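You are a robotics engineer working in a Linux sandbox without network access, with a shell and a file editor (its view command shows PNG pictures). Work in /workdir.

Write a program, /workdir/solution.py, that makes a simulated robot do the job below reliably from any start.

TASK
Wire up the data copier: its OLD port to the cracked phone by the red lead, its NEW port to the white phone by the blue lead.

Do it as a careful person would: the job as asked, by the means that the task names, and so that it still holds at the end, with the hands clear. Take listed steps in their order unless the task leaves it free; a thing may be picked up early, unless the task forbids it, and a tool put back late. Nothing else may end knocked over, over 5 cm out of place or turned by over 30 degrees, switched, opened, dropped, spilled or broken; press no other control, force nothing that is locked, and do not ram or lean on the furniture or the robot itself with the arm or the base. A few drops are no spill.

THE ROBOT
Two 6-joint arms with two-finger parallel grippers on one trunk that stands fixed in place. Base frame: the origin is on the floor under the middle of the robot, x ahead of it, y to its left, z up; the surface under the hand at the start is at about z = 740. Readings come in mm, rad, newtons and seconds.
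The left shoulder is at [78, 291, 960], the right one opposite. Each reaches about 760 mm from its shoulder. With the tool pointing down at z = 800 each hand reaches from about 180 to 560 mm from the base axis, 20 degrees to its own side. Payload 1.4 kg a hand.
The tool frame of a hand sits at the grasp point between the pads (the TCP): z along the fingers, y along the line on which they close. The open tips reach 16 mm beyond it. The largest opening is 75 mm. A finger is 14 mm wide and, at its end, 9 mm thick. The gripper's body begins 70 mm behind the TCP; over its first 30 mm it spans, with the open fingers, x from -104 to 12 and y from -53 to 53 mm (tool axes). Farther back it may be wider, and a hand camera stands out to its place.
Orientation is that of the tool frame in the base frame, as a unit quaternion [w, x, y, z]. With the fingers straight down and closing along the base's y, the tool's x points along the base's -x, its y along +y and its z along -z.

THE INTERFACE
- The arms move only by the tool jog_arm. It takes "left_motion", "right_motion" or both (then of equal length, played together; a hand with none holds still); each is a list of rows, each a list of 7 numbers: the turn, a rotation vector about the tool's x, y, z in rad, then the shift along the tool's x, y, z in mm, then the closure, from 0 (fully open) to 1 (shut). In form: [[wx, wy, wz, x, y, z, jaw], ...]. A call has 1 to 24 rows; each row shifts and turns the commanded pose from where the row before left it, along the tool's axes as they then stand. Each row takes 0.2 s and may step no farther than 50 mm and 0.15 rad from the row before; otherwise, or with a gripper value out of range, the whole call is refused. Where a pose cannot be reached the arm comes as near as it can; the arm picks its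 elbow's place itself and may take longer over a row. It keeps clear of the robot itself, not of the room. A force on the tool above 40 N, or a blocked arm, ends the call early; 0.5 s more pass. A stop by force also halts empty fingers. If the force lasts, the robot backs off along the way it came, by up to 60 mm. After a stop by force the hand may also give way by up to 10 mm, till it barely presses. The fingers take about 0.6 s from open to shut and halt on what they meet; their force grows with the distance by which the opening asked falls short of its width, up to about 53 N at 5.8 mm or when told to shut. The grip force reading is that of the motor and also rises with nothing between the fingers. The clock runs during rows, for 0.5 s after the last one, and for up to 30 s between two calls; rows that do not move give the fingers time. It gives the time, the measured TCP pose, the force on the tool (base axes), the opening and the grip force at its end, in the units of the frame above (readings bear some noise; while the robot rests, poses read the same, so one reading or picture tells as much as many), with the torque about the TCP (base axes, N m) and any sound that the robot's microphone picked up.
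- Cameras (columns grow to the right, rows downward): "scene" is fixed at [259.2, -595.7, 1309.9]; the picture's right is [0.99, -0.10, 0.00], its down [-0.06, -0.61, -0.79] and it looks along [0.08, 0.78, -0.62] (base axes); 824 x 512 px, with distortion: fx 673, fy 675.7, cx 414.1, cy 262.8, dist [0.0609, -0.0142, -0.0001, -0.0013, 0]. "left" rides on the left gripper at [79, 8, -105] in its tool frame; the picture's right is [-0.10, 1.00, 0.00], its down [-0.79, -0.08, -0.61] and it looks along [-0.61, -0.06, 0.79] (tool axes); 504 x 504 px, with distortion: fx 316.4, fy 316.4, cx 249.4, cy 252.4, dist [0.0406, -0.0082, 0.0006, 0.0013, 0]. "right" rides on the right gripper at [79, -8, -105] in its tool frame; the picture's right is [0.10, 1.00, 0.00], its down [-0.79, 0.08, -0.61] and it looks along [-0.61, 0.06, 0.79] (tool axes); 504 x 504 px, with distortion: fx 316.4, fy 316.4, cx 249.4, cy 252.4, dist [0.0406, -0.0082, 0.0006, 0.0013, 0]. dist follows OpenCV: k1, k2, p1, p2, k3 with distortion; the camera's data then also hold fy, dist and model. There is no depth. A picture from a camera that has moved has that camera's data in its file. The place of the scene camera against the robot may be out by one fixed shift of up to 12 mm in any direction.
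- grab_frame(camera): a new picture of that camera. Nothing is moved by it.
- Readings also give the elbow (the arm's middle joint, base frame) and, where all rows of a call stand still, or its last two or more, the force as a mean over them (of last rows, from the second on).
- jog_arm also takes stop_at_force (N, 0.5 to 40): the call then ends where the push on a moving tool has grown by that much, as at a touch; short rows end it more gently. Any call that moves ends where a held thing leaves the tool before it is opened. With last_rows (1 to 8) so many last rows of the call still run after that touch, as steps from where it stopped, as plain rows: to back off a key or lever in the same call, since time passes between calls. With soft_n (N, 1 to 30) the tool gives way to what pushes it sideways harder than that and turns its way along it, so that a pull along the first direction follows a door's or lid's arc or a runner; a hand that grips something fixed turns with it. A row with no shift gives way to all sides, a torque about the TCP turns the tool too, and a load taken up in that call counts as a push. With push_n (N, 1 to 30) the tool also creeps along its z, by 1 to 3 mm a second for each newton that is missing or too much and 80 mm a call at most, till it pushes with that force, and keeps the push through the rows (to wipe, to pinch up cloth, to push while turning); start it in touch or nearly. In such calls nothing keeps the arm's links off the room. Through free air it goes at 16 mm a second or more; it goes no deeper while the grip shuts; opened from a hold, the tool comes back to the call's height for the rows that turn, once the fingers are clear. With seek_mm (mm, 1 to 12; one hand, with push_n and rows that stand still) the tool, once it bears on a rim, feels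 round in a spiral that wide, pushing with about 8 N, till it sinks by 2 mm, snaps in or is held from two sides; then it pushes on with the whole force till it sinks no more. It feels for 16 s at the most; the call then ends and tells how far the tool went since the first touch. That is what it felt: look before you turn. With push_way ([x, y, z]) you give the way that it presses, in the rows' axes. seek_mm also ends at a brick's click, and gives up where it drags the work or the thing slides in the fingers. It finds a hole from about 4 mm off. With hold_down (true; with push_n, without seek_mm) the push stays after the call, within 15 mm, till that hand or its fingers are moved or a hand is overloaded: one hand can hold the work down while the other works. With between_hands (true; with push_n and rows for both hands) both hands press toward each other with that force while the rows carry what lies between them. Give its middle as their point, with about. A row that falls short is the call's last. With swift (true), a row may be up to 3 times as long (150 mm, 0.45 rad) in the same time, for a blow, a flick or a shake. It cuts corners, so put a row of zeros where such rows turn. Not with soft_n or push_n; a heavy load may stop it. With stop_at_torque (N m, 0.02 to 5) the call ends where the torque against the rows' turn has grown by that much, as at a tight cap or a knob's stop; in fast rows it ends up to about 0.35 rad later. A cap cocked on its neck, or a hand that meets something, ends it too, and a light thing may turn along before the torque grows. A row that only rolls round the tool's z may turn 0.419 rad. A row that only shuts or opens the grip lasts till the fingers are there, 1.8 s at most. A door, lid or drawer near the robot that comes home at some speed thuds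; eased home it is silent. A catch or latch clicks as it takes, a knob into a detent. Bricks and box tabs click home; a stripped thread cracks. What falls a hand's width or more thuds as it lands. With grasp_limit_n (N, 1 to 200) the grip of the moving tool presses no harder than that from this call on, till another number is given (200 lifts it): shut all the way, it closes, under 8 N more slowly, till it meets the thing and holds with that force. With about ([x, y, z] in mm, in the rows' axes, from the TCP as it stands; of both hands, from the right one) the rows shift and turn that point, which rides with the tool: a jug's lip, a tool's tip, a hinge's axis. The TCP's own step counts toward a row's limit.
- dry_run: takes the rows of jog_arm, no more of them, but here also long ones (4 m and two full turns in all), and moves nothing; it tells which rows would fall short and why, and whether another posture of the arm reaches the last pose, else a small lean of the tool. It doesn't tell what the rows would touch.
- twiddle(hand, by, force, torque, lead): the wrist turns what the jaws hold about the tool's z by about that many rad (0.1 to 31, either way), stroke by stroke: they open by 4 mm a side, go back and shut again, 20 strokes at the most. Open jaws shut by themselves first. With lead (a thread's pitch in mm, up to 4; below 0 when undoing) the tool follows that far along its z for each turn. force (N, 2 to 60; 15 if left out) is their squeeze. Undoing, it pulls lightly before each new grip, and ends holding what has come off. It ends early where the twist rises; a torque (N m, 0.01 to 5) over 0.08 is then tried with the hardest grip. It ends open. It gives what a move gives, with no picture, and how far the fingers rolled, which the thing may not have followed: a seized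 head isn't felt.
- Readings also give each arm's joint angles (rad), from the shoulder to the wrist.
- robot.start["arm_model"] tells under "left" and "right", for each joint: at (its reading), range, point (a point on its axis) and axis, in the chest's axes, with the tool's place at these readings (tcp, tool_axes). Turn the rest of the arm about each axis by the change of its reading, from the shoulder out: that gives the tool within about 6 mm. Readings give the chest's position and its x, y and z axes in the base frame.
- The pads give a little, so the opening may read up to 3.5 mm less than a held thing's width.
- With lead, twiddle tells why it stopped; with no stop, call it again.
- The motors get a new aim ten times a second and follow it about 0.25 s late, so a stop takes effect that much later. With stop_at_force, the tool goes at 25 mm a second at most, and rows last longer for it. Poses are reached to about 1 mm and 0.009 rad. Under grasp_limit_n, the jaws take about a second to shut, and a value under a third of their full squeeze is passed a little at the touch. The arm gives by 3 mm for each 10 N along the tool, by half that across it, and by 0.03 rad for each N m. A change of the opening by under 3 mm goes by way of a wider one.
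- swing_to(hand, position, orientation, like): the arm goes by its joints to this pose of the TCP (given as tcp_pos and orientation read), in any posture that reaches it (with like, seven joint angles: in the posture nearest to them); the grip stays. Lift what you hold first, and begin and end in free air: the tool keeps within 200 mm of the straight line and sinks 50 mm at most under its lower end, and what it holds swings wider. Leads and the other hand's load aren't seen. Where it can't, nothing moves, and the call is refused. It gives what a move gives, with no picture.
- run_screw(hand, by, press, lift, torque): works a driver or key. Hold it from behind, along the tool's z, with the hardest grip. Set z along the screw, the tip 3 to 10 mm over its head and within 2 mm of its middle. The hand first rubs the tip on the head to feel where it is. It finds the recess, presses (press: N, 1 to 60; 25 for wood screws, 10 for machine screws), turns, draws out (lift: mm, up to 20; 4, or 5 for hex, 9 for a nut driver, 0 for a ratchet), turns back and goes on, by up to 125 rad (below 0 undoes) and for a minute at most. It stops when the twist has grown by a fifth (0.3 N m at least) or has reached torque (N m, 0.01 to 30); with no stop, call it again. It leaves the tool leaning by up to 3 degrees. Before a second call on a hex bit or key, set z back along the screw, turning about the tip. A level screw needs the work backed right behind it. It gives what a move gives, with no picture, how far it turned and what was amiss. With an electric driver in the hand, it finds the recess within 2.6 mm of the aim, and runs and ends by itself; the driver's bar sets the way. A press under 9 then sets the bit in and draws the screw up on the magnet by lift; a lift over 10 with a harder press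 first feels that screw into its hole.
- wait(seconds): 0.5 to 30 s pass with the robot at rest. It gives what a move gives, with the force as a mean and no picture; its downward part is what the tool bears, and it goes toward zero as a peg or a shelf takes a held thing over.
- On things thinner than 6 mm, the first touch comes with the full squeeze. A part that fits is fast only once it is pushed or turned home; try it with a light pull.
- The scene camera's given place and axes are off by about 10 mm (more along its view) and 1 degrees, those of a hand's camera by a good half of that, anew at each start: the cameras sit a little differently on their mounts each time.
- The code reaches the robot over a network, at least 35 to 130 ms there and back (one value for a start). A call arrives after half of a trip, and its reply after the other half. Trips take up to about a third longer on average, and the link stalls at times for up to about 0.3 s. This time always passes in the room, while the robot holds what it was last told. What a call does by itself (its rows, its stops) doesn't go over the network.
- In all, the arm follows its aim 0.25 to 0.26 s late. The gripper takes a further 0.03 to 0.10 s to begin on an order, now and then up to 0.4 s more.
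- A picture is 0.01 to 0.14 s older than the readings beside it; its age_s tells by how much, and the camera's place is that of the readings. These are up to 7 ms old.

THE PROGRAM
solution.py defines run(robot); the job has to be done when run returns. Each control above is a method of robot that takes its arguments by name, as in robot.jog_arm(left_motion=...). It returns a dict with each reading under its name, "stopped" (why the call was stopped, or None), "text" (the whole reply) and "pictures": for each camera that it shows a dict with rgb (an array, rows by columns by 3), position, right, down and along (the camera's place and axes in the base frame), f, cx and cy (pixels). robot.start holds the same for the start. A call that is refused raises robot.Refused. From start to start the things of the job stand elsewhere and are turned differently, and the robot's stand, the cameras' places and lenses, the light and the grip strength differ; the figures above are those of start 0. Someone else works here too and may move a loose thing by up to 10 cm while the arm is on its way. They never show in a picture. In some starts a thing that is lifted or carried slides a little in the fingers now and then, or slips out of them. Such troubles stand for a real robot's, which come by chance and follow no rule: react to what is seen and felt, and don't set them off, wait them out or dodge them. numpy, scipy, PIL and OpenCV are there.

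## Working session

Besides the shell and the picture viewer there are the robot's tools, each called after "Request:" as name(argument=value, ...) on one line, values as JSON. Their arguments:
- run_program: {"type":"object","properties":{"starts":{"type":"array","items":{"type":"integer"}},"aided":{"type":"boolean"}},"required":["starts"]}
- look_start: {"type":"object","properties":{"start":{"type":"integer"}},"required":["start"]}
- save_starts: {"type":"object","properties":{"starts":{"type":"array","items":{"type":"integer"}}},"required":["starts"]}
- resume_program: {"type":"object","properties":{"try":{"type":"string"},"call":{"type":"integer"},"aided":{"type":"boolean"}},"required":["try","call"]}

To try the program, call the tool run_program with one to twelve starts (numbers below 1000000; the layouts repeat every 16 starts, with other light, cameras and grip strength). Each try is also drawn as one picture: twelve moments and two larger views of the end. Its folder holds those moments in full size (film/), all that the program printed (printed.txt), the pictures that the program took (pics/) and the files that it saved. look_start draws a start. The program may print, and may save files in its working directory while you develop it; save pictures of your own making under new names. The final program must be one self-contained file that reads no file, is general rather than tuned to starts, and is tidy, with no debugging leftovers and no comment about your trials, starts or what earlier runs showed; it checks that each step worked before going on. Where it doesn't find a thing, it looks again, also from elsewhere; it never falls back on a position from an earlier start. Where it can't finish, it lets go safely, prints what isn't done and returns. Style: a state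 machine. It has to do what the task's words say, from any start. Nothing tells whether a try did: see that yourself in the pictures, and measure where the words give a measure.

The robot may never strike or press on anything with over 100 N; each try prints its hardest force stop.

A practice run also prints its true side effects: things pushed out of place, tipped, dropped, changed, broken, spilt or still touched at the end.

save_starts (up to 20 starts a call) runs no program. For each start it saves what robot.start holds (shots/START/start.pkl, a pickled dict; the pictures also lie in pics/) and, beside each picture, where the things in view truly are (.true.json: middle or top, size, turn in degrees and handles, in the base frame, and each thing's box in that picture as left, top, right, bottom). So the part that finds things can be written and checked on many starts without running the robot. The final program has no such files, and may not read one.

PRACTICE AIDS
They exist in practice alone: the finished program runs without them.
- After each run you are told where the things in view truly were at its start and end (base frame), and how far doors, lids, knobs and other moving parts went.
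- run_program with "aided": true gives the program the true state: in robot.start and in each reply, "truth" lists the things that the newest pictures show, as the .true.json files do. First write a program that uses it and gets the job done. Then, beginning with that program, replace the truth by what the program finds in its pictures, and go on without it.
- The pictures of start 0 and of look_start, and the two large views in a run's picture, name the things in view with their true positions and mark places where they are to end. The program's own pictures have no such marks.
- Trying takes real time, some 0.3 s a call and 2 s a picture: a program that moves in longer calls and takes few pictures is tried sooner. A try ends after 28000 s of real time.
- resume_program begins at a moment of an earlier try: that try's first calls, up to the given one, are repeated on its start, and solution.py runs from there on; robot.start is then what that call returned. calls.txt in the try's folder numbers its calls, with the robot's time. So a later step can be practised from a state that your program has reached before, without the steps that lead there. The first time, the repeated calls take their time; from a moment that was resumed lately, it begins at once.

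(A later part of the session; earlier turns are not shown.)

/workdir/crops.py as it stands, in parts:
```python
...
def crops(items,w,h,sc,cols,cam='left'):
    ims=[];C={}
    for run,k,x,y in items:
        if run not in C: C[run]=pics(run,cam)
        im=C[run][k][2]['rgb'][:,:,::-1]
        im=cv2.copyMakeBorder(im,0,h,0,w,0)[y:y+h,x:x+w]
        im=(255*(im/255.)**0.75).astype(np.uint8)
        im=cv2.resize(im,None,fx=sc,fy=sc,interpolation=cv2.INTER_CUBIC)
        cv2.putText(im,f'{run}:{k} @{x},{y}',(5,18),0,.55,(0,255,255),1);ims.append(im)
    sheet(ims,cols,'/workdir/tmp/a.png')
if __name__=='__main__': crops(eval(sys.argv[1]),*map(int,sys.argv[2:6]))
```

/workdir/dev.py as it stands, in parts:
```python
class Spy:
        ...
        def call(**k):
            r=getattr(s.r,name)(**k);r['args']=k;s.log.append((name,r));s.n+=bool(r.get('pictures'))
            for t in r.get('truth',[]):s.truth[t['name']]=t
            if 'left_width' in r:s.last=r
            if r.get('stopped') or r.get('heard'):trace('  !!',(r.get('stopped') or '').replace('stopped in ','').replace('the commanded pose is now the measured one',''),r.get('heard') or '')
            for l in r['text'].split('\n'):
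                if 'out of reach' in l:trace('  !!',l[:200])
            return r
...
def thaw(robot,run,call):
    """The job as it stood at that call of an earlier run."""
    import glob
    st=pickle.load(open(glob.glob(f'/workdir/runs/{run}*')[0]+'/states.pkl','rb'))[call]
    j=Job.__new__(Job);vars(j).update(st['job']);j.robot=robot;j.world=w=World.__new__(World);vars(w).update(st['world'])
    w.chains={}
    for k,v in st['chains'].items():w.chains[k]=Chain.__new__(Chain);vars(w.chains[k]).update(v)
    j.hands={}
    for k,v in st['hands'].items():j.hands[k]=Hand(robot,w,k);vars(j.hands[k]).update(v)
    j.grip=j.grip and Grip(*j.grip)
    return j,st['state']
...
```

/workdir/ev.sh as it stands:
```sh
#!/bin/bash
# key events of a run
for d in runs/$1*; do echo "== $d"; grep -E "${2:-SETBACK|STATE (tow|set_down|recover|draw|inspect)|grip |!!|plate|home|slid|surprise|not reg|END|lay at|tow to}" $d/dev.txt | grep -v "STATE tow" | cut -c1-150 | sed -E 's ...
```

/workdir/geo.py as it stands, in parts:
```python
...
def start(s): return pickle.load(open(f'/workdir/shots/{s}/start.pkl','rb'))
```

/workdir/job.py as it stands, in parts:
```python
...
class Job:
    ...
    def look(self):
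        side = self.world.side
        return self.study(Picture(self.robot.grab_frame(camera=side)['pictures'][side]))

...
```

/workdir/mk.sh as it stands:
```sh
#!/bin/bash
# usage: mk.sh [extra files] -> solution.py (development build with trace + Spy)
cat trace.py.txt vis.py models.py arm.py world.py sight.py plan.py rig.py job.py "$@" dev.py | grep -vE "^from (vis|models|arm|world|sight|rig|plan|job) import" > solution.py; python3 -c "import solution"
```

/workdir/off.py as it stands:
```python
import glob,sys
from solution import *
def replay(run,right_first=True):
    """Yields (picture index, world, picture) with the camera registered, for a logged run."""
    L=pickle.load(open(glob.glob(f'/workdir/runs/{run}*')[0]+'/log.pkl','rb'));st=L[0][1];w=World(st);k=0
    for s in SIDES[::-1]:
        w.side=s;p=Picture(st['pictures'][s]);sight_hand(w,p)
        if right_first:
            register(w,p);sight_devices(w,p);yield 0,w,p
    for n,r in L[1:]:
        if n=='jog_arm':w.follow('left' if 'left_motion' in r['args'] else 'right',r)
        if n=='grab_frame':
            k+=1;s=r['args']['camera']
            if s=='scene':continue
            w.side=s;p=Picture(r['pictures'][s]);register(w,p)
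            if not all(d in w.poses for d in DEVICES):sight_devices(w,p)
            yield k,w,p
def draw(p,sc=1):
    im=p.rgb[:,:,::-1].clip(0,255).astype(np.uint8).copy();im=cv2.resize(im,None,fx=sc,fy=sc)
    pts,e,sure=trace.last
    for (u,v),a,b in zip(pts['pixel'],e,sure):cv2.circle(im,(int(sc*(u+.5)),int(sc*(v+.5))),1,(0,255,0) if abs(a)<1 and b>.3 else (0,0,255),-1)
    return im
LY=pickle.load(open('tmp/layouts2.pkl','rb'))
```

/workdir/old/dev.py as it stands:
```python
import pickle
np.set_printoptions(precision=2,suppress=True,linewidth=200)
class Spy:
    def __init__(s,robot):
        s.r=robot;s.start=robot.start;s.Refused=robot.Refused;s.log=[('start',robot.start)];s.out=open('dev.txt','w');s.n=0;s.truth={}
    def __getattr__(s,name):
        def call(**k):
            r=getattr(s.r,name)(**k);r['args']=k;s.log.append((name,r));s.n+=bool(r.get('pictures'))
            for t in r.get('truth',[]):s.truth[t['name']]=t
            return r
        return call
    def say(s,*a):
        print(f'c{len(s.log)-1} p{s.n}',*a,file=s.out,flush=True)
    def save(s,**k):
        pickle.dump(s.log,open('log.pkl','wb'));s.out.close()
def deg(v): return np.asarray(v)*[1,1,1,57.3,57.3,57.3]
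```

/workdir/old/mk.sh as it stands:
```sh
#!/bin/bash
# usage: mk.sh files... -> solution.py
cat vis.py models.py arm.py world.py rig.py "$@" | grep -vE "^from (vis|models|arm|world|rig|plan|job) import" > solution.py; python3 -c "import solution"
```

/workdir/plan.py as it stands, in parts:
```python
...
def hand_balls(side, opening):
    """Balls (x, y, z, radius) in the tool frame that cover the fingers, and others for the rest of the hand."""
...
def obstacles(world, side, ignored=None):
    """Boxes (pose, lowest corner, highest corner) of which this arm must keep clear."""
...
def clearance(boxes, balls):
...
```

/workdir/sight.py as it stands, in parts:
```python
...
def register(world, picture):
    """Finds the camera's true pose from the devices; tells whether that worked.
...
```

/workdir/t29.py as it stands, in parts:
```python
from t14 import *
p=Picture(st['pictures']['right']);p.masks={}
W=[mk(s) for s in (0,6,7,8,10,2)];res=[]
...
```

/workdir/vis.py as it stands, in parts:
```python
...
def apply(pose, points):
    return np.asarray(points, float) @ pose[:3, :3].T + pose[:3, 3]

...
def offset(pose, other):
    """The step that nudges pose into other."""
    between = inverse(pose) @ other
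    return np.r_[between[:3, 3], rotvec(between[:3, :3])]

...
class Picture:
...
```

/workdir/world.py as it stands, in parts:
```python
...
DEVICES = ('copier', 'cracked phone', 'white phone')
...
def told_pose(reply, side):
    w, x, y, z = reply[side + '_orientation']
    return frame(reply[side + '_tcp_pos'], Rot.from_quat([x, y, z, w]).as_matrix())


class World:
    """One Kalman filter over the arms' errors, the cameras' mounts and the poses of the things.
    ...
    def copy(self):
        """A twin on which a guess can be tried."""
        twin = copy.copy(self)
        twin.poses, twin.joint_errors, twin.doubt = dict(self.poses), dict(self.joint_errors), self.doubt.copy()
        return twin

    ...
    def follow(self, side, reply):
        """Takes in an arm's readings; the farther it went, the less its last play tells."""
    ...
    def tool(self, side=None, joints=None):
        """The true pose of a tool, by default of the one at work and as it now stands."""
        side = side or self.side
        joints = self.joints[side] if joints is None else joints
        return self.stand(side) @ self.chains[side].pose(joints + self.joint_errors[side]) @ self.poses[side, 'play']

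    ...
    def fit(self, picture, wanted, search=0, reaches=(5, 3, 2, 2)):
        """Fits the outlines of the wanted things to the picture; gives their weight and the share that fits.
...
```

View /workdir/runs/020_start14/film.png

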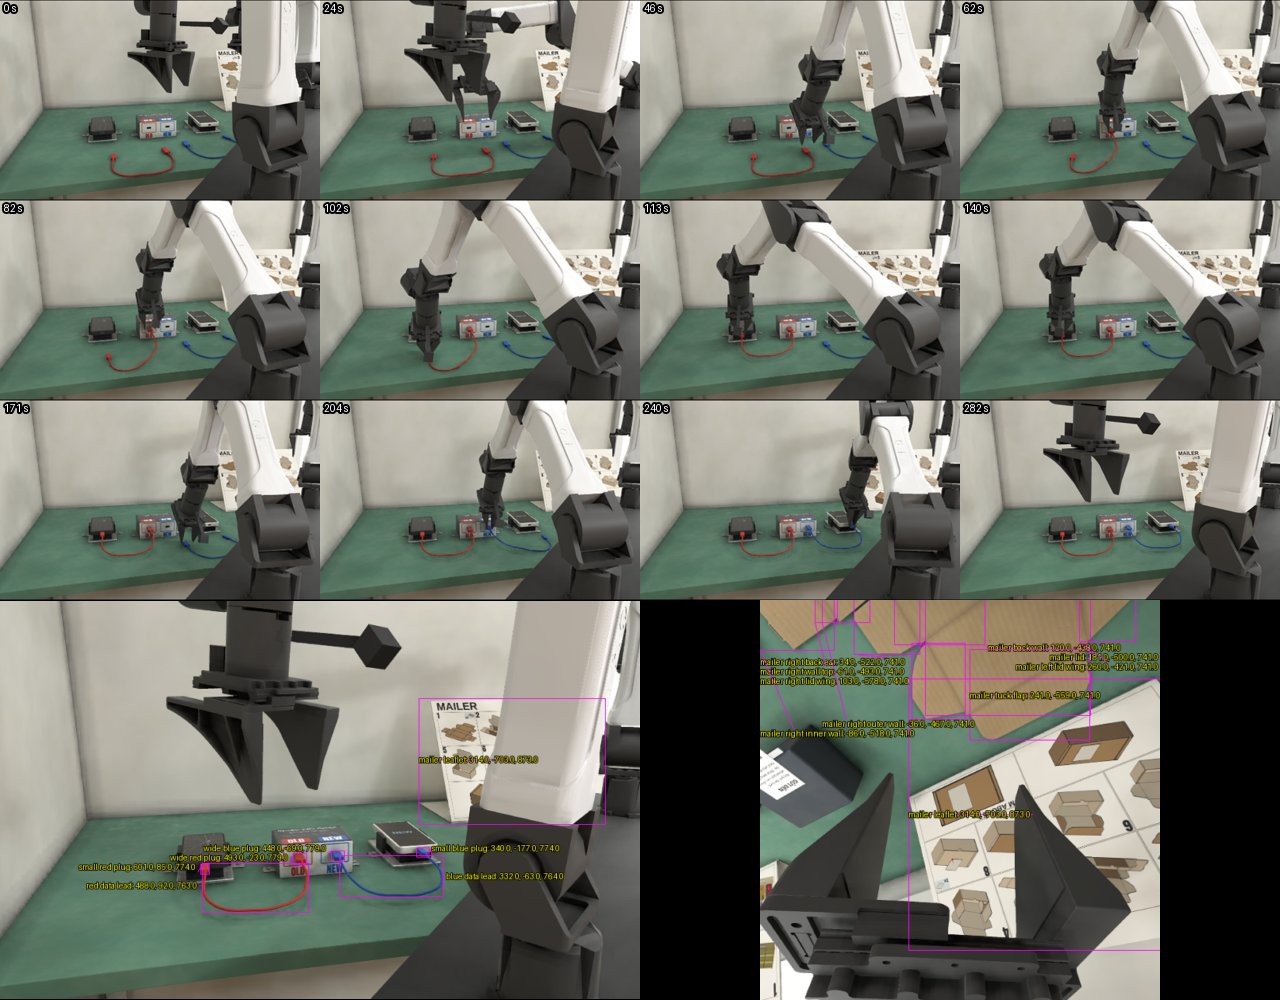

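Request:
run_program(starts=[12,13,3,1,7], aided=true)

```text
start 12: the program ran to its end; ended at 550 s after 326 calls; force stops 0; side effects: none; picture: runs/021_start12/film.png
truly, at the start (base frame, mm): red data lead middle [488.0, 168.0, 742.0]; wide red plug middle [427.0, 70.0, 744.0], turned -160.0 degrees; small red plug middle [578.0, 102.0, 744.0], turned -178.0 degrees; blue data lead middle [226.0, -46.0, 742.0]; wide blue plug middle [317.0, 26.0, 744.0], turned -103.0 degrees; small blue plug middle [303.0, -128.0, 744.0], turned -85.0 degrees; mailer left inner wall middle [164.0, -267.0, 741.0], turned to 0.0 degrees (shut 90.0, open 0.0); mailer left wall top middle [139.0, -292.0, 741.0], turned to 0.0 degrees (shut 90.0, open 0.0); mailer left outer wall middle [114.0, -318.0, 741.0], turned to -0.0 degrees (shut 90.0, open 0.0)
truly, at the end (base frame, mm): red data lead middle [453.0, 56.0, 762.0]; wide red plug middle [457.0, -59.0, 779.0], turned -135.0 degrees; small red plug middle [566.0, 49.0, 774.0], turned -135.0 degrees; blue data lead middle [241.0, -75.0, 752.0]; wide blue plug middle [319.0, 24.0, 744.0], turned -92.0 degrees; small blue plug middle [304.0, -212.0, 774.0], turned -135.0 degrees; mailer lid middle [146.0, -535.0, 741.0], turned to -0.0 degrees (shut 90.0, open 0.0); mailer right lid wing middle [67.0, -614.0, 741.0], turned to 0.0 degrees (shut 90.0, open 0.0); mailer back wall middle [84.0, -473.0, 741.0], turned to -0.0 degrees (shut 90.0, open 0.0); mailer right back ear middle [-2.0, -557.0, 741.0], turned to 0.0 degrees (shut 90.0, open 0.0); mailer tuck flap middle [205.0, -594.0, 741.0], turned to -0.0 degrees (shut 90.0, open 0.0); mailer left lid wing middle [224.0, -457.0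, 741.0], turned to 0.0 degrees (shut 90.0, open 0.0); mailer leaflet middle [278.0, -738.0, 873.0], turned -135.0 degrees; mailer left back ear middle [168.0, -387.0, 741.0], turned to 0.0 degrees (shut 90.0, open 0.0); mailer right outer wall middle [-72.0, -503.0, 741.0], turned to -0.0 degrees (shut 90.0, open 0.0); mailer right wall top middle [-97.0, -528.0, 741.0], turned to 0.0 degrees (shut 90.0, open 0.0)
truly, parts that move: mailer left inner wall turns from 90 (shut) to 0 (open) degrees: 0 at the start, 0 to 0 on the way, 0 at the end; mailer left wall top turns from 90 (shut) to 0 (open) degrees: 0 at the start, 0 to 0 on the way, 0 at the end; mailer left outer wall turns from 90 (shut) to 0 (open) degrees: -0 at the start, -0 to -0 on the way, -0 at the end; mailer left back ear turns from 90 (shut) to 0 (open) degrees: 0 at the start, 0 to 0 on the way, 0 at the end; mailer left lid wing turns from 90 (shut) to 0 (open) degrees: 0 at the start, 0 to 0 on the way, 0 at the end; mailer back wall turns from 90 (shut) to 0 (open) degrees: -0 at the start, -0 to -0 on the way, -0 at the end; mailer lid turns from 90 (shut) to 0 (open) degrees: -0 at the start, -0 to -0 on the way, -0 at the end; mailer right lid wing turns from 90 (shut) to 0 (open) degrees: 0 at the start, 0 to 0 on the way, 0 at the end
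wide blue plug: the plug is not between the fingers
wide blue plug: the plug is not between the fingers
wide blue plug: the plug is not between the fingers
wide blue plug: the plug is not between the fingers
wide blue plug: the plug is not between the fingers
wide blue plug: the plug is not between the fingers
wide blue plug: the plug is not between the fingers
Not done: the wide blue plug is not in the copier.

start 13: the program ran to its end; ended at 582 s after 331 calls; force stops 0; side effects: none; picture: runs/021_start13/film.png
truly, at the start (base frame, mm): red data lead middle [471.0, 98.0, 742.0]; wide red plug middle [462.0, -18.0, 744.0], turned -133.0 degrees; small red plug middle [582.0, 80.0, 744.0], turned -151.0 degrees; blue data lead middle [247.0, -48.0, 742.0]; wide blue plug middle [362.0, -61.0, 744.0], turned -148.0 degrees; small blue plug middle [243.0, -160.0, 744.0], turned -130.0 degrees; mailer left inner wall middle [129.0, -303.0, 741.0], turned to 0.0 degrees (shut 90.0, open 0.0)
truly, at the end (base frame, mm): red data lead middle [417.0, 21.0, 765.0]; wide red plug middle [422.0, -94.0, 779.0], turned -135.0 degrees; small red plug middle [531.0, 14.0, 774.0], turned -135.0 degrees; blue data lead middle [257.0, -92.0, 754.0]; wide blue plug middle [377.0, -139.0, 779.0], turned -136.0 degrees; small blue plug middle [251.0, -173.0, 744.0], turned -121.0 degrees; mailer lid middle [111.0, -570.0, 741.0], turned to -0.0 degrees (shut 90.0, open 0.0); mailer back wall middle [49.0, -509.0, 741.0], turned to -0.0 degrees (shut 90.0, open 0.0); mailer right lid wing middle [32.0, -649.0, 741.0], turned to 0.0 degrees (shut 90.0, open 0.0); mailer tuck flap middle [170.0, -630.0, 741.0], turned to -0.0 degrees (shut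 90.0, open 0.0); mailer right back ear middle [-37.0, -592.0, 741.0], turned to 0.0 degrees (shut 90.0, open 0.0); mailer left lid wing middle [189.0, -492.0, 741.0], turned to 0.0 degrees (shut 90.0, open 0.0); mailer leaflet middle [243.0, -773.0, 873.0], turned -135.0 degrees; mailer right outer wall middle [-107.0, -538.0, 741.0], turned to -0.0 degrees (shut 90.0, open 0.0); mailer right wall top middle [-132.0, -563.0, 741.0], turned to 0.0 degrees (shut 90.0, open 0.0); mailer right inner wall middle [-157.0, -588.0, 741.0], turned to 0.0 degrees (shut 90.0, open 0.0)
truly, parts that move: mailer left inner wall turns from 90 (shut) to 0 (open) degrees: 0 at the start, 0 to 0 on the way, 0 at the end; mailer left back ear turns from 90 (shut) to 0 (open) degrees: 0 at the start, 0 to 0 on the way, 0 at the end; mailer left lid wing turns from 90 (shut) to 0 (open) degrees: 0 at the start, 0 to 0 on the way, 0 at the end; mailer tuck flap turns from 90 (shut) to 0 (open) degrees: -0 at the start, -0 to -0 on the way, -0 at the end; mailer lid turns from 90 (shut) to 0 (open) degrees: -0 at the start, -0 to -0 on the way, -0 at the end; mailer left wall top turns from 90 (shut) to 0 (open) degrees: 0 at the start, 0 to 0 on the way, 0 at the end; mailer left outer wall turns from 90 (shut) to 0 (open) degrees: -0 at the start, -0 to -0 on the way, -0 at the end; mailer back wall turns from 90 (shut) to 0 (open) degrees: -0 at the start, -0 to -0 on the way, -0 at the end
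small blue plug: there is no place to lay the plug
small blue plug: there is no place to lay the plug
small blue plug: there is no place to lay the plug
small blue plug: there is no place to lay the plug
small blue plug: there is no place to lay the plug
small blue plug: the plug is not between the fingers
Not done: the small blue plug is not in the white phone.

start 3: the program ran to its end; ended at 490 s after 295 calls; force stops 0; side effects: none; picture: runs/021_start3/film.png
truly, at the start (base frame, mm): red data lead middle [463.0, 50.0, 742.0]; wide red plug middle [459.0, -65.0, 744.0], turned -130.0 degrees; small red plug middle [575.0, 37.0, 744.0], turned -148.0 degrees; blue data lead middle [221.0, -202.0, 742.0]; wide blue plug middle [336.0, -191.0, 744.0], turned -136.0 degrees; small blue plug middle [240.0, -313.0, 744.0], turned -118.0 degrees; mailer left inner wall middle [164.0, -338.0, 741.0], turned to 0.0 degrees (shut 90.0, open 0.0); mailer left wall top middle [139.0, -363.0, 741.0], turned to 0.0 degrees (shut 90.0, open 0.0); mailer left outer wall middle [114.0, -388.0, 741.0], turned to -0.0 degrees (shut 90.0, open 0.0); mailer left back ear middle [168.0, -458.0, 741.0], turned to 0.0 degrees (shut 90.0, open 0.0); mailer left lid wing middle [224.0, -527.0, 741.0], turned to 0.0 degrees (shut 90.0, open 0.0)
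truly, at the end (base frame, mm): red data lead middle [453.0, -14.0, 763.0]; wide red plug middle [457.0, -129.0, 779.0], turned -135.0 degrees; small red plug middle [566.0, -22.0, 774.0], turned -135.0 degrees; blue data lead middle [297.0, -170.0, 763.0]; wide blue plug middle [412.0, -175.0, 779.0], turned -135.0 degrees; small blue plug middle [304.0, -283.0, 774.0], turned -135.0 degrees; mailer back wall middle [84.0, -544.0, 741.0], turned to -0.0 degrees (shut 90.0, open 0.0); mailer lid middle [146.0, -606.0, 741.0], turned to -0.0 degrees (shut 90.0, open 0.0); mailer left back ear middle [168.0, -458.0, 741.0], turned to 0.0 degrees (shut 90.0, open 0.0); mailer left lid wing middle [224.0, -527.0, 741.0], turned to 0.0 degrees (shut 90.0, open 0.0); mailer middle [21.0, -481.0, 741.0], turned -135.0 degrees; mailer right back ear middle [-2.0, -628.0, 741.0], turned to 0.0 degrees (shut 90.0, open 0.0); mailer tuck flap middle [205.0, -665.0, 741.0], turned to -0.0 degrees (shut 90.0, open 0.0); mailer right lid wing middle [67.0, -684.0, 741.0], turned to 0.0 degrees (shut 90.0, open 0.0); mailer left outer wall middle [114.0, -388.0, 741.0], turned to -0.0 degrees (shut 90.0, open 0.0); mailer left wall top middle [139.0, -363.0, 741.0], turned to 0.0 degrees (shut 90.0, open 0.0)
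truly, parts that move: mailer left inner wall turns from 90 (shut) to 0 (open) degrees: 0 at the start, 0 to 0 on the way, 0 at the end; mailer left wall top turns from 90 (shut) to 0 (open) degrees: 0 at the start, 0 to 0 on the way, 0 at the end; mailer left outer wall turns from 90 (shut) to 0 (open) degrees: -0 at the start, -0 to -0 on the way, -0 at the end; mailer left back ear turns from 90 (shut) to 0 (open) degrees: 0 at the start, 0 to 0 on the way, 0 at the end; mailer left lid wing turns from 90 (shut) to 0 (open) degrees: 0 at the start, 0 to 0 on the way, 0 at the end; mailer lid turns from 90 (shut) to 0 (open) degrees: -0 at the start, -0 to -0 on the way, -0 at the end; mailer tuck flap turns from 90 (shut) to 0 (open) degrees: -0 at the start, -0 to -0 on the way, -0 at the end; mailer back wall turns from 90 (shut) to 0 (open) degrees: -0 at the start, -0 to -0 on the way, -0 at the end
wide red plug: the plug is not seen in the fingers
wide red plug: the plug is not seen in the fingers
small blue plug: the tip did not find the port
small blue plug: the plug does not come out
small blue plug: the plug does not come out
small blue plug: the plug does not come out
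small blue plug: the plug does not come out
All four plugs are home.

start 1: the program ran to its end; ended at 551 s after 319 calls; force stops 0; side effects: none; picture: runs/021_start1/film.png
truly, at the start (base frame, mm): red data lead middle [556.0, 89.0, 742.0]; wide red plug middle [500.0, -12.0, 744.0], turned -157.0 degrees; small red plug middle [649.0, 27.0, 744.0], turned -175.0 degrees; blue data lead middle [256.0, -79.0, 742.0]; wide blue plug middle [369.0, -54.0, 744.0], turned -129.0 degrees; small blue plug middle [289.0, -187.0, 744.0], turned -111.0 degrees; mailer left inner wall middle [164.0, -338.0, 741.0], turned to 0.0 degrees (shut 90.0, open 0.0)
truly, at the end (base frame, mm): red data lead middle [453.0, -14.0, 763.0]; wide red plug middle [457.0, -130.0, 779.0], turned -135.0 degrees; small red plug middle [566.0, -21.0, 774.0], turned -135.0 degrees; blue data lead middle [297.0, -170.0, 764.0]; wide blue plug middle [412.0, -175.0, 779.0], turned -135.0 degrees; small blue plug middle [304.0, -283.0, 774.0], turned -135.0 degrees; mailer back wall middle [84.0, -544.0, 741.0], turned to -0.0 degrees (shut 90.0, open 0.0); mailer lid middle [146.0, -606.0, 741.0], turned to -0.0 degrees (shut 90.0, open 0.0); mailer middle [21.0, -481.0, 741.0], turned -135.0 degrees; mailer left back ear middle [168.0, -458.0, 741.0], turned to 0.0 degrees (shut 90.0, open 0.0); mailer left lid wing middle [224.0, -527.0, 741.0], turned to 0.0 degrees (shut 90.0, open 0.0); mailer right back ear middle [-2.0, -628.0, 741.0], turned to 0.0 degrees (shut 90.0, open 0.0); mailer right lid wing middle [67.0, -684.0, 741.0], turned to 0.0 degrees (shut 90.0, open 0.0); mailer tuck flap middle [205.0, -665.0, 741.0], turned to -0.0 degrees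 (shut 90.0, open 0.0); mailer left outer wall middle [114.0, -388.0, 741.0], turned to -0.0 degrees (shut 90.0, open 0.0); mailer right outer wall middle [-72.0, -573.0, 741.0], turned to -0.0 degrees (shut 90.0, open 0.0)
truly, parts that move: mailer left inner wall turns from 90 (shut) to 0 (open) degrees: 0 at the start, 0 to 0 on the way, 0 at the end; mailer left wall top turns from 90 (shut) to 0 (open) degrees: 0 at the start, 0 to 0 on the way, 0 at the end; mailer left outer wall turns from 90 (shut) to 0 (open) degrees: -0 at the start, -0 to -0 on the way, -0 at the end; mailer left back ear turns from 90 (shut) to 0 (open) degrees: 0 at the start, 0 to 0 on the way, 0 at the end; mailer lid turns from 90 (shut) to 0 (open) degrees: -0 at the start, -0 to -0 on the way, -0 at the end; mailer tuck flap turns from 90 (shut) to 0 (open) degrees: -0 at the start, -0 to -0 on the way, -0 at the end; mailer left lid wing turns from 90 (shut) to 0 (open) degrees: 0 at the start, 0 to 0 on the way, 0 at the end; mailer back wall turns from 90 (shut) to 0 (open) degrees: -0 at the start, -0 to -0 on the way, -0 at the end
wide red plug: the plug is not seen in the fingers
wide red plug: the plug is not seen in the fingers
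wide red plug: the plug is not seen in the fingers
wide red plug: the plug is not seen in the fingers
All four plugs are home.

start 7: the program ran to its end; ended at 385 s after 242 calls; force stops 0; side effects: none; picture: runs/021_start7/film.png
truly, at the start (base frame, mm): red data lead middle [539.0, 39.0, 742.0]; wide red plug middle [529.0, -77.0, 744.0], turned -133.0 degrees; small red plug middle [650.0, 20.0, 744.0], turned -151.0 degrees; blue data lead middle [232.0, -106.0, 739.0]; wide blue plug middle [343.0, -70.0, 744.0], turned -124.0 degrees; small blue plug middle [275.0, -209.0, 744.0], turned -106.0 degrees; mailer left inner wall middle [199.0, -373.0, 741.0], turned to 0.0 degrees (shut 90.0, open 0.0)
truly, at the end (base frame, mm): red data lead middle [488.0, -49.0, 763.0]; wide red plug middle [493.0, -165.0, 779.0], turned -135.0 degrees; small red plug middle [601.0, -57.0, 774.0], turned -135.0 degrees; blue data lead middle [332.0, -205.0, 762.0]; wide blue plug middle [448.0, -210.0, 779.0], turned -135.0 degrees; small blue plug middle [340.0, -318.0, 774.0], turned -135.0 degrees; mailer back wall middle [120.0, -579.0, 741.0], turned to -0.0 degrees (shut 90.0, open 0.0); mailer middle [56.0, -516.0, 741.0], turned -135.0 degrees; mailer left back ear middle [203.0, -493.0, 741.0], turned to 0.0 degrees (shut 90.0, open 0.0); mailer lid middle [181.0, -641.0, 741.0], turned to -0.0 degrees (shut 90.0, open 0.0); mailer left outer wall middle [149.0, -424.0, 741.0], turned to -0.0 degrees (shut 90.0, open 0.0); mailer right back ear middle [34.0, -663.0, 741.0], turned to 0.0 degrees (shut 90.0, open 0.0); mailer left lid wing middle [260.0, -563.0, 741.0], turned to 0.0 degrees (shut 90.0, open 0.0); mailer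 front wall middle [-6.0, -453.0, 741.0], turned to 0.0 degrees (shut 90.0, open 0.0); mailer right outer wall middle [-36.0, -609.0, 741.0], turned to -0.0 degrees (shut 90.0, open 0.0); mailer right lid wing middle [103.0, -720.0, 741.0], turned to 0.0 degrees (shut 90.0, open 0.0)
truly, parts that move: mailer left inner wall turns from 90 (shut) to 0 (open) degrees: 0 at the start, 0 to 0 on the way, 0 at the end; mailer left wall top turns from 90 (shut) to 0 (open) degrees: 0 at the start, 0 to 0 on the way, 0 at the end; mailer left outer wall turns from 90 (shut) to 0 (open) degrees: -0 at the start, -0 to -0 on the way, -0 at the end; mailer left lid wing turns from 90 (shut) to 0 (open) degrees: 0 at the start, 0 to 0 on the way, 0 at the end; mailer back wall turns from 90 (shut) to 0 (open) degrees: -0 at the start, -0 to -0 on the way, -0 at the end; mailer left back ear turns from 90 (shut) to 0 (open) degrees: 0 at the start, 0 to 0 on the way, 0 at the end; mailer lid turns from 90 (shut) to 0 (open) degrees: -0 at the start, -0 to -0 on the way, -0 at the end; mailer tuck flap turns from 90 (shut) to 0 (open) degrees: -0 at the start, -0 to -0 on the way, -0 at the end
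small red plug: the plug is no longer where it was
small red plug: the plug is no longer where it was
small red plug: the plug is no longer where it was
small red plug: the plug is no longer where it was
small red plug: the plug is no longer where it was
All four plugs are home.
```

```bash
cd /workdir
./ev.sh 021_start12 "SETBACK|grip |lay at|slid" | head -12; grep -n -m1 -B22 "SETBACK" runs/021_start12/dev.txt | cut -c1-140 | grep -v patch
```

```text
== runs/021_start12
c7 p3   grip wide red plug left tilt 34 turn 0 stranded None
c45 p20   grip small red plug left tilt 28 turn 0 stranded None
c101 p47   grip wide blue plug left tilt 22 turn 0 stranded None
c120 p56 SETBACK the plug is not between the fingers
c126 p58   grip wide blue plug left tilt 22 turn 0 stranded None
c145 p67 SETBACK the plug is not between the fingers
c151 p69   grip wide blue plug left tilt 22 turn 0 stranded None
c170 p78 SETBACK the plug is not between the fingers
c176 p80   grip wide blue plug left tilt 22 turn 0 stranded None
c195 p89 SETBACK the plug is not between the fingers
c201 p91   grip wide blue plug left tilt 22 turn 0 stranded None
133-c103 p48     wide blue plug [313.8  33.6 744.4] [-13.1  -0.   -0.3] (317.0, 26.0, 744.0, -13.0, 90)
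134-c105 p49   miss [ 0.3 -0.6 30.7] (6, 75, 0.93) 0.92
135-c105 p49     wide blue plug [313.6  34.  744.4] [-13.1  -0.3  -0.3] (317.0, 26.0, 744.0, -13.0, 90)
136-c106 p49   !! left hand out of reach, approached as far as the arm can: row 1 (row 1: the arm would meet the robot's body; short by 6.0 
137-c107 p50   miss [ 0.5 -0.8 30.3] (6, 76, 0.94) 0.92
138-c107 p50     wide blue plug [313.7  33.8 744.3] [-13.1  -0.4   0.2] (317.0, 26.0, 744.0, -13.0, 90)
139-c108 p50   !! left hand out of reach, approached as far as the arm can: row 1 (row 1: the arm would meet the robot's body; short by 8.0 
140-c109 p51   miss [ 0.4 -0.8 30.3] (6, 75, 0.93) 0.92
141-c109 p51     wide blue plug [313.9  33.9 744.3] [-13.1  -0.5   0. ] (317.0, 26.0, 744.0, -13.0, 90)
142-c110 p51   !! left hand out of reach, approached as far as the arm can: row 1 (row 1: the arm would meet the robot's body; short by 6.0 
143-c111 p52   miss [ 0.4 -0.8 30.2] (6, 74, 0.94) 0.92
144-c111 p52     wide blue plug [313.9  33.9 744.4] [-13.2  -0.3  -0.2] (317.0, 26.0, 744.0, -13.0, 90)
145-c113 p53   miss [-8.8  6.6 27.1] (6, 42, 0.92) 0.9
146-c113 p53     wide blue plug [313.9  34.1 744.4] [-13.2  -0.2  -0.9] (317.0, 26.0, 744.0, -13.0, 90)
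147-c114 p53   !! left hand out of reach, approached as far as the arm can: row 1 (row 1: the arm would meet the robot's body; short by 6.0 
148-c115 p54   miss [-9.6  7.1 30.7] (6, 51, 0.93) 0.91
149-c115 p54     wide blue plug [314.4  33.8 744.5] [-13.1  -0.1  -0.5] (317.0, 26.0, 744.0, -13.0, 90)
150-c117 p55   miss [-10.8   8.   36.4] (6, 61, 0.92) 0.9
151-c117 p55     wide blue plug [313.9  33.6 744.3] [-12.8  -0.4  -1. ] (317.0, 26.0, 744.0, -13.0, 90)
152-c119 p56   miss [-12.4   9.3  28.8] (6, 42, 0.9) 0.9
153-c119 p56     wide blue plug [313.6  34.  744.3] [-13.3  -0.4  -1. ] (317.0, 26.0, 744.0, -13.0, 90)
154-c120 p56   width 0.0
155:c120 p56 SETBACK the plug is not between the fingers
```

```bash
cd /workdir; cat > t30.py <<'E'
from off import *
for d in sorted(glob.glob('runs/021*')):
    L=pickle.load(open(d+'/log.pkl','rb'));w=World(L[0][1]);k=0
    for i,(n,r) in enumerate(L):
        if n=='jog_arm' and 'out of reach' in r['text']:
            side='left' if 'left_motion' in r['args'] else 'right';T=told_pose(r,side);k+=1
            if k>3:continue
            B=obstacles(w,side)[:1];f,b=hand_balls(side,36);b=np.c_[apply(T,b[:,:3]),b[:,3]]
            print(d,i,T[:3,3],'tilt',round(np.degrees(np.arcsin(-T[2,0]))),'cam',apply(T,(86,0,-114)),'gap',round(clearance(B,b),1),[l for l in r['text'].split('\n') if 'out of reach' in l][0][60:220])
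    print(d,k)
E
python3 t30.py; grep -n "dry_run" *.py | grep -v solution | cut -c1-200 | head -5
```

```text
runs/021_start1 0
runs/021_start12 106 [295.4   8.4 797.9] tilt 25 cam [174.3  43.6 864.9] gap 0.2 w 1 (row 1: the arm would meet the robot's body; short by 6.0 mm and 0.0 rad)
runs/021_start12 108 [295.4   8.4 797.8] tilt 25 cam [174.3  43.6 864.8] gap 0.1 w 1 (row 1: the arm would meet the robot's body; short by 8.0 mm and 0.0 rad)
runs/021_start12 110 [295.3   8.5 797.8] tilt 25 cam [174.2  43.7 864.8] gap 0.1 w 1 (row 1: the arm would meet the robot's body; short by 6.0 mm and 0.017 rad)
runs/021_start12 28
runs/021_start13 132 [ 231.  -174.3  829.2] tilt 30 cam [187.5 -50.1 884.7] gap 25.6 w 5 (row 5: the arm would meet the robot's body; short by 4.0 mm and 0.017 rad)
runs/021_start13 153 [ 226.  -194.1  776.6] tilt 19 cam [173.2 -88.  856.3] gap 0.0 w 1 (row 1: the arm would meet the robot's body; short by 5.0 mm and 0.0 rad)
runs/021_start13 155 [ 224.6 -193.1  777.8] tilt 19 cam [172.  -87.  857.6] gap -1.1 w 1 (row 1: the arm would meet the robot's body; short by 6.0 mm and 0.0 rad)
runs/021_start13 11
runs/021_start3 175 [ 289.2 -262.9  802.9] tilt 30 cam [ 189.1 -177.5  858.5] gap 1.6 ow 2 (row 2: the arm would meet the robot's body; short by 4.0 mm and 0.0 rad)
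runs/021_start3 177 [ 288.1 -261.5  802. ] tilt 30 cam [ 187.7 -176.5  857.6] gap 0.2 ow 1 (row 1: the arm would meet the robot's body; short by 5.0 mm and 0.0 rad)
runs/021_start3 179 [ 288.1 -261.5  802. ] tilt 30 cam [ 187.7 -176.5  857.6] gap 0.2 ow 1 (row 1: the arm would meet the robot's body; short by 7.0 mm and 0.0 rad)
runs/021_start3 9
runs/021_start7 0
```

```bash
cd /workdir; ./ev.sh 021_start13 "SETBACK|grip |lay at|slid" | head -14;  ./ev.sh 021_start3 "SETBACK|grip |lay at|slid"; ./ev.sh 021_start1/ "SETBACK|grip |lay at|slid";./ev.sh 021_start7 "SETBACK|grip |lay at|slid"
```

```text
== runs/021_start13
c7 p3   grip wide red plug left tilt 34 turn 0 stranded None
c47 p21   grip small red plug left tilt 40 turn 0 stranded None
c85 p39   grip wide blue plug left tilt 34 turn 0 stranded None
c131 p61   grip small blue plug left tilt 28 turn -45 stranded None
c142 p66   slid [ 4.5 -0.3  4.  -0.   1.1  0.1]
c142 p66 SETBACK there is no place to lay the plug
c142 p66 SETBACK there is no place to lay the plug
c142 p66 SETBACK there is no place to lay the plug
c142 p66 SETBACK there is no place to lay the plug
c142 p66 SETBACK there is no place to lay the plug
c146 p67   grip small blue plug left tilt 15 turn -25 stranded None
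c163 p75   slid [ 3.3  0.2  2.7 -0.  -2.1 -0.3]
c163 p75   lay at [-60.   40.  -29.7  -0.   -0.  -25. ]
== runs/021_start3
c7 p3   grip wide red plug left tilt 34 turn 0 stranded None
c30 p13 SETBACK the plug is not seen in the fingers
c32 p14 SETBACK the plug is not seen in the fingers
c32 p14   lay at [-60.   -0.  -34.3  -0.   -0.    0. ]
c43 p18   grip wide red plug left tilt 34 turn 0 stranded None
c81 p36   grip small red plug left tilt 34 turn 0 stranded None
c121 p55   grip wide blue plug left tilt 34 turn 0 stranded None
c157 p72   grip small blue plug right tilt 28 turn -25 stranded None
c182 p83 SETBACK the tip did not find the port
c192 p88 SETBACK the plug does not come out
c202 p93 SETBACK the plug does not come out
c212 p98 SETBACK the plug does not come out
c222 p103 SETBACK the plug does not come out
c228 p105   grip small blue plug right tilt -8 turn 155 stranded None
c240 p110   slid [ 2.2 -0.2 -1.3  0.  -0.1 -0.2]
c240 p110   lay at [-60.   40.  -29.7  -0.   -0.    0. ]
c250 p113   grip small blue plug right tilt 8 turn 0 stranded None
== runs/021_start1/calls.txt
== runs/021_start1/dev.txt
== runs/021_start1/film
== runs/021_start1/film.png
== runs/021_start1/log.pkl
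== runs/021_start1/pics
== runs/021_start1/printed.txt
== runs/021_start1/solution.py
== runs/021_start1/states.pkl
== runs/021_start7
c7 p3   grip wide red plug right tilt 34 turn 0 stranded None
c43 p20   grip small red plug left tilt 46 turn 0 stranded None
c53 p24 SETBACK the plug is no longer where it was
c57 p25   grip small red plug left tilt 46 turn 0 stranded None
c63 p28 SETBACK the plug is no longer where it was
c67 p29   grip small red plug left tilt 46 turn 0 stranded None
c73 p32 SETBACK the plug is no longer where it was
c77 p33   grip small red plug left tilt 46 turn 0 stranded None
c83 p36 SETBACK the plug is no longer where it was
c87 p37   grip small red plug left tilt 46 turn 0 stranded None
c95 p41 SETBACK the plug is no longer where it was
c99 p42   grip small red plug left tilt 46 turn 0 stranded None
c151 p67   grip wide blue plug right tilt 34 turn 0 stranded None
c189 p84   grip small blue plug right tilt 15 turn 0 stranded Nonegrep: runs/021_start1/calls.txt/dev.txt: Not a directory
grep: runs/021_start1/dev.txt/dev.txt: Not a directory
grep: runs/021_start1/film/dev.txt: No such file or directory
grep: runs/021_start1/film.png/dev.txt: Not a directory
grep: runs/021_start1/log.pkl/dev.txt: Not a directory
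grep: runs/021_start1/pics/dev.txt: No such file or directory
grep: runs/021_start1/printed.txt/dev.txt: Not a directory
grep: runs/021_start1/solution.py/dev.txt: Not a directory
grep: runs/021_start1/states.pkl/dev.txt: Not a directory
```

```bash
cd /workdir; sed -i 's|for d in runs/$1\*;|for d in runs/$1$([[ $1 == *start* ]] \|\| echo "*");|' ev.sh
grep -m1 -B4 -A3 SETBACK runs/021_start3/dev.txt | cut -c1-150; grep -m1 -B3 SETBACK runs/021_start1/dev.txt | cut -c1-150;  grep -m1 -B6 SETBACK runs/021_start7/dev.txt | cut -c1-150
cat > pic.py <<'E'
import sys,pickle,cv2,numpy as np,glob
# pic.py RUN:call ... -> tmp/a.png (picture taken at or before that call); env CROP, SC
import os
crop=eval(os.environ.get('CROP','(0,0,504,504)'));sc=float(os.environ.get('SC',.8));cols=int(os.environ.get('COLS',4));ims=[]
for a in sys.argv[1:]:
    run,cs=a.split(':');L=pickle.load(open(f'/workdir/runs/{run}/log.pkl','rb'))
    for c in map(int,cs.split(',')):
        while L[c][0]!='grab_frame':c-=1
        im=list(L[c][1]['pictures'].values())[0]['rgb'][crop[1]:crop[3],crop[0]:crop[2],::-1];im=cv2.resize(im,None,fx=sc,fy=sc,interpolation=cv2.INTER_CUBIC if sc>1 else cv2.INTER_AREA)
        cv2.putText(im,f'{run[9:]}:{c}',(5,16),0,.5,(0,255,255),1);ims.append(im)
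cols=min(cols,len(ims))
while len(ims)%cols:ims.append(0*ims[0])
cv2.imwrite('/workdir/tmp/a.png',np.vstack([np.hstack(ims[i:i+cols]) for i in range(0,len(ims),cols)]))
E
CROP="(140,130,360,350)" SC=1.6 python3 pic.py 021_start3:28,30 021_start7:51,53
```

```text
c23 p9 travel left (1, np.float64(2.0)) err [-4.7  2.3 -3.7 -0.2  0.1 -0.2]
c24 p10    tip [-7.7  6.1 23.7  0.1  0.3  0.5] H [-17.1  27.4] 34.0 0.92 0.71 F [-2. -1. -0.] 90
c26 p11    tip [-8.2 -1.1  8.1  0.1 -0.1 -0.1] H [-17.   27.2] 33.9 0.93 0.67 F [0. 0. 1.] 90
c28 p12    tip [-8.8 -1.  -2.   0.1  3.9 -0.1] H [-16.7  27.2] 37.5 0.93 0.74 F [-4. -0.  2.] 90
c30 p13 SETBACK the plug is not seen in the fingers
c30 p13 STATE recover wide red plug
c30 p13 STATE tow wide red plug
c30 p13 STATE carry wide red plug
c96 p42 travel left (1, np.float64(2.0)) err [ 8.   0.8 -3.1  0.3  0.1 -0. ]
c97 p43    tip [-18.2   2.2  16.6  -0.3   0.1  -0.1] H [-19.1  31.5] 33.9 0.93 0.86 F [-1.  0. -0.] 89
c99 p44    tip [-17.1   0.1   5.   -0.2   0.6  -0.2] H [-19.5  31.7] 34.0 0.93 0.63 F [-2.  0.  1.] 89
c101 p45 SETBACK the plug is not seen in the fingers
c48 p21 travel left (1, np.float64(13.0)) err [ 0.4  0.4 -0.4  0.4 -0.  -0. ]
c49 p22   miss [-0.1  0.1 53.1] (12, 299, 0.86) 0.91
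c49 p22     small red plug [635.2  13.7 743.5] [-21.   -2.2  -1.1] (635.0, 8.0, 744.0, -21.0, 90)
c51 p23   miss [ 0.2 -0.5 30.4] (6, 266, 0.81) 0.91
c51 p23     small red plug [635.7  13.  743.6] [-20.9  -2.1  -0.6] (635.0, 8.0, 744.0, -21.0, 90)
c53 p24   surprise 10 (75, 233, 0.68)
c53 p24 SETBACK the plug is no longer where it was
```

View /workdir/tmp/a.png

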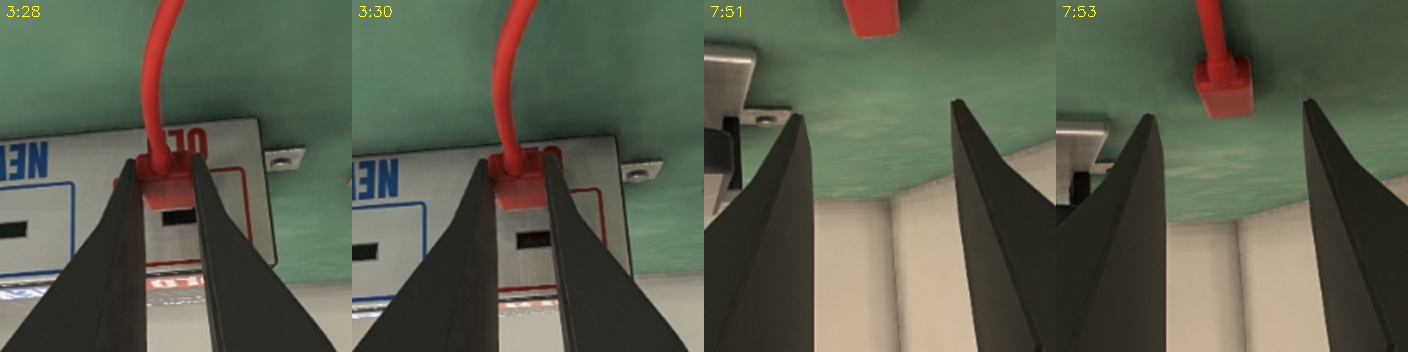

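```bash
cd /workdir; cat >> off.py <<'E'
def at(run,call):
    """World (from the last state snapshot, following the joints and registering) and picture at this grab_frame call."""
    d=f'/workdir/runs/{run}';L=pickle.load(open(d+'/log.pkl','rb'));S=pickle.load(open(d+'/states.pkl','rb'))
    c0=max(c for c in S if c<call);j,_=thaw(None,run+'/',c0) if 0 else thaw2(S[c0]);w=j.world
    for i in range(c0+1,call+1):
        n,r=L[i]
        if n=='jog_arm':w.follow('left' if 'left_motion' in r['args'] else 'right',r)
        if n=='grab_frame':
            w.side=r['args']['camera'];p=Picture(r['pictures'][w.side])
            if i<call:register(w,p)
    return j,w,p
E
python3 - <<'E'
s=open('/workdir/dev.py').read()
s=s.replace("""    st=pickle.load(open(glob.glob(f'/workdir/runs/{run}*')[0]+'/states.pkl','rb'))[call]
""","""    return thaw2(pickle.load(open(f'/workdir/runs/{run}/states.pkl','rb'))[call],robot)
def thaw2(st,robot=None):
""")
open('/workdir/dev.py','w').write(s)
s=open('/workdir/off.py').read().replace("thaw(None,run+'/',c0) if 0 else ","");open('/workdir/off.py','w').write(s)
E
./mk.sh; cat > t31.py <<'E'
from off import *
ims=[]
for run,c in (('021_start7',51),('021_start7',53)):
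    j,w,p=at(run,c);t=w.copy();print(t.fit(p,DEVICES,6,(5,3,2,2)),deg(offset(w.tool(),t.tool())));ims.append(draw(p,1.3))
    t=w.copy();register(t,p);print(deg(offset(w.tool(),t.tool())))
cv2.imwrite('tmp/a.png',np.hstack(ims))
E
python3 t31.py; grep -h "surprise\|not reg" runs/021*/dev.txt | wc -l;  grep -c "surprise\|not reg" runs/021*/dev.txt
```

```text
(266.4, 0.8074324324324325) [ 0.7  0.4  1.   0.1  0.1 -0. ]
[ 0.7  0.4  1.   0.1  0.1 -0. ]
(246.5, 0.6178498985801217) [-1.8  0.1 -0.9  0.1 -0.1 -0.1]
  surprise 10 (75, 233, 0.68)
[ 2.7  2.   6.   4.6 -9.2 -1.6]
11
runs/021_start1/dev.txt:1
runs/021_start12/dev.txt:0
runs/021_start13/dev.txt:1
runs/021_start3/dev.txt:1
runs/021_start7/dev.txt:8
```

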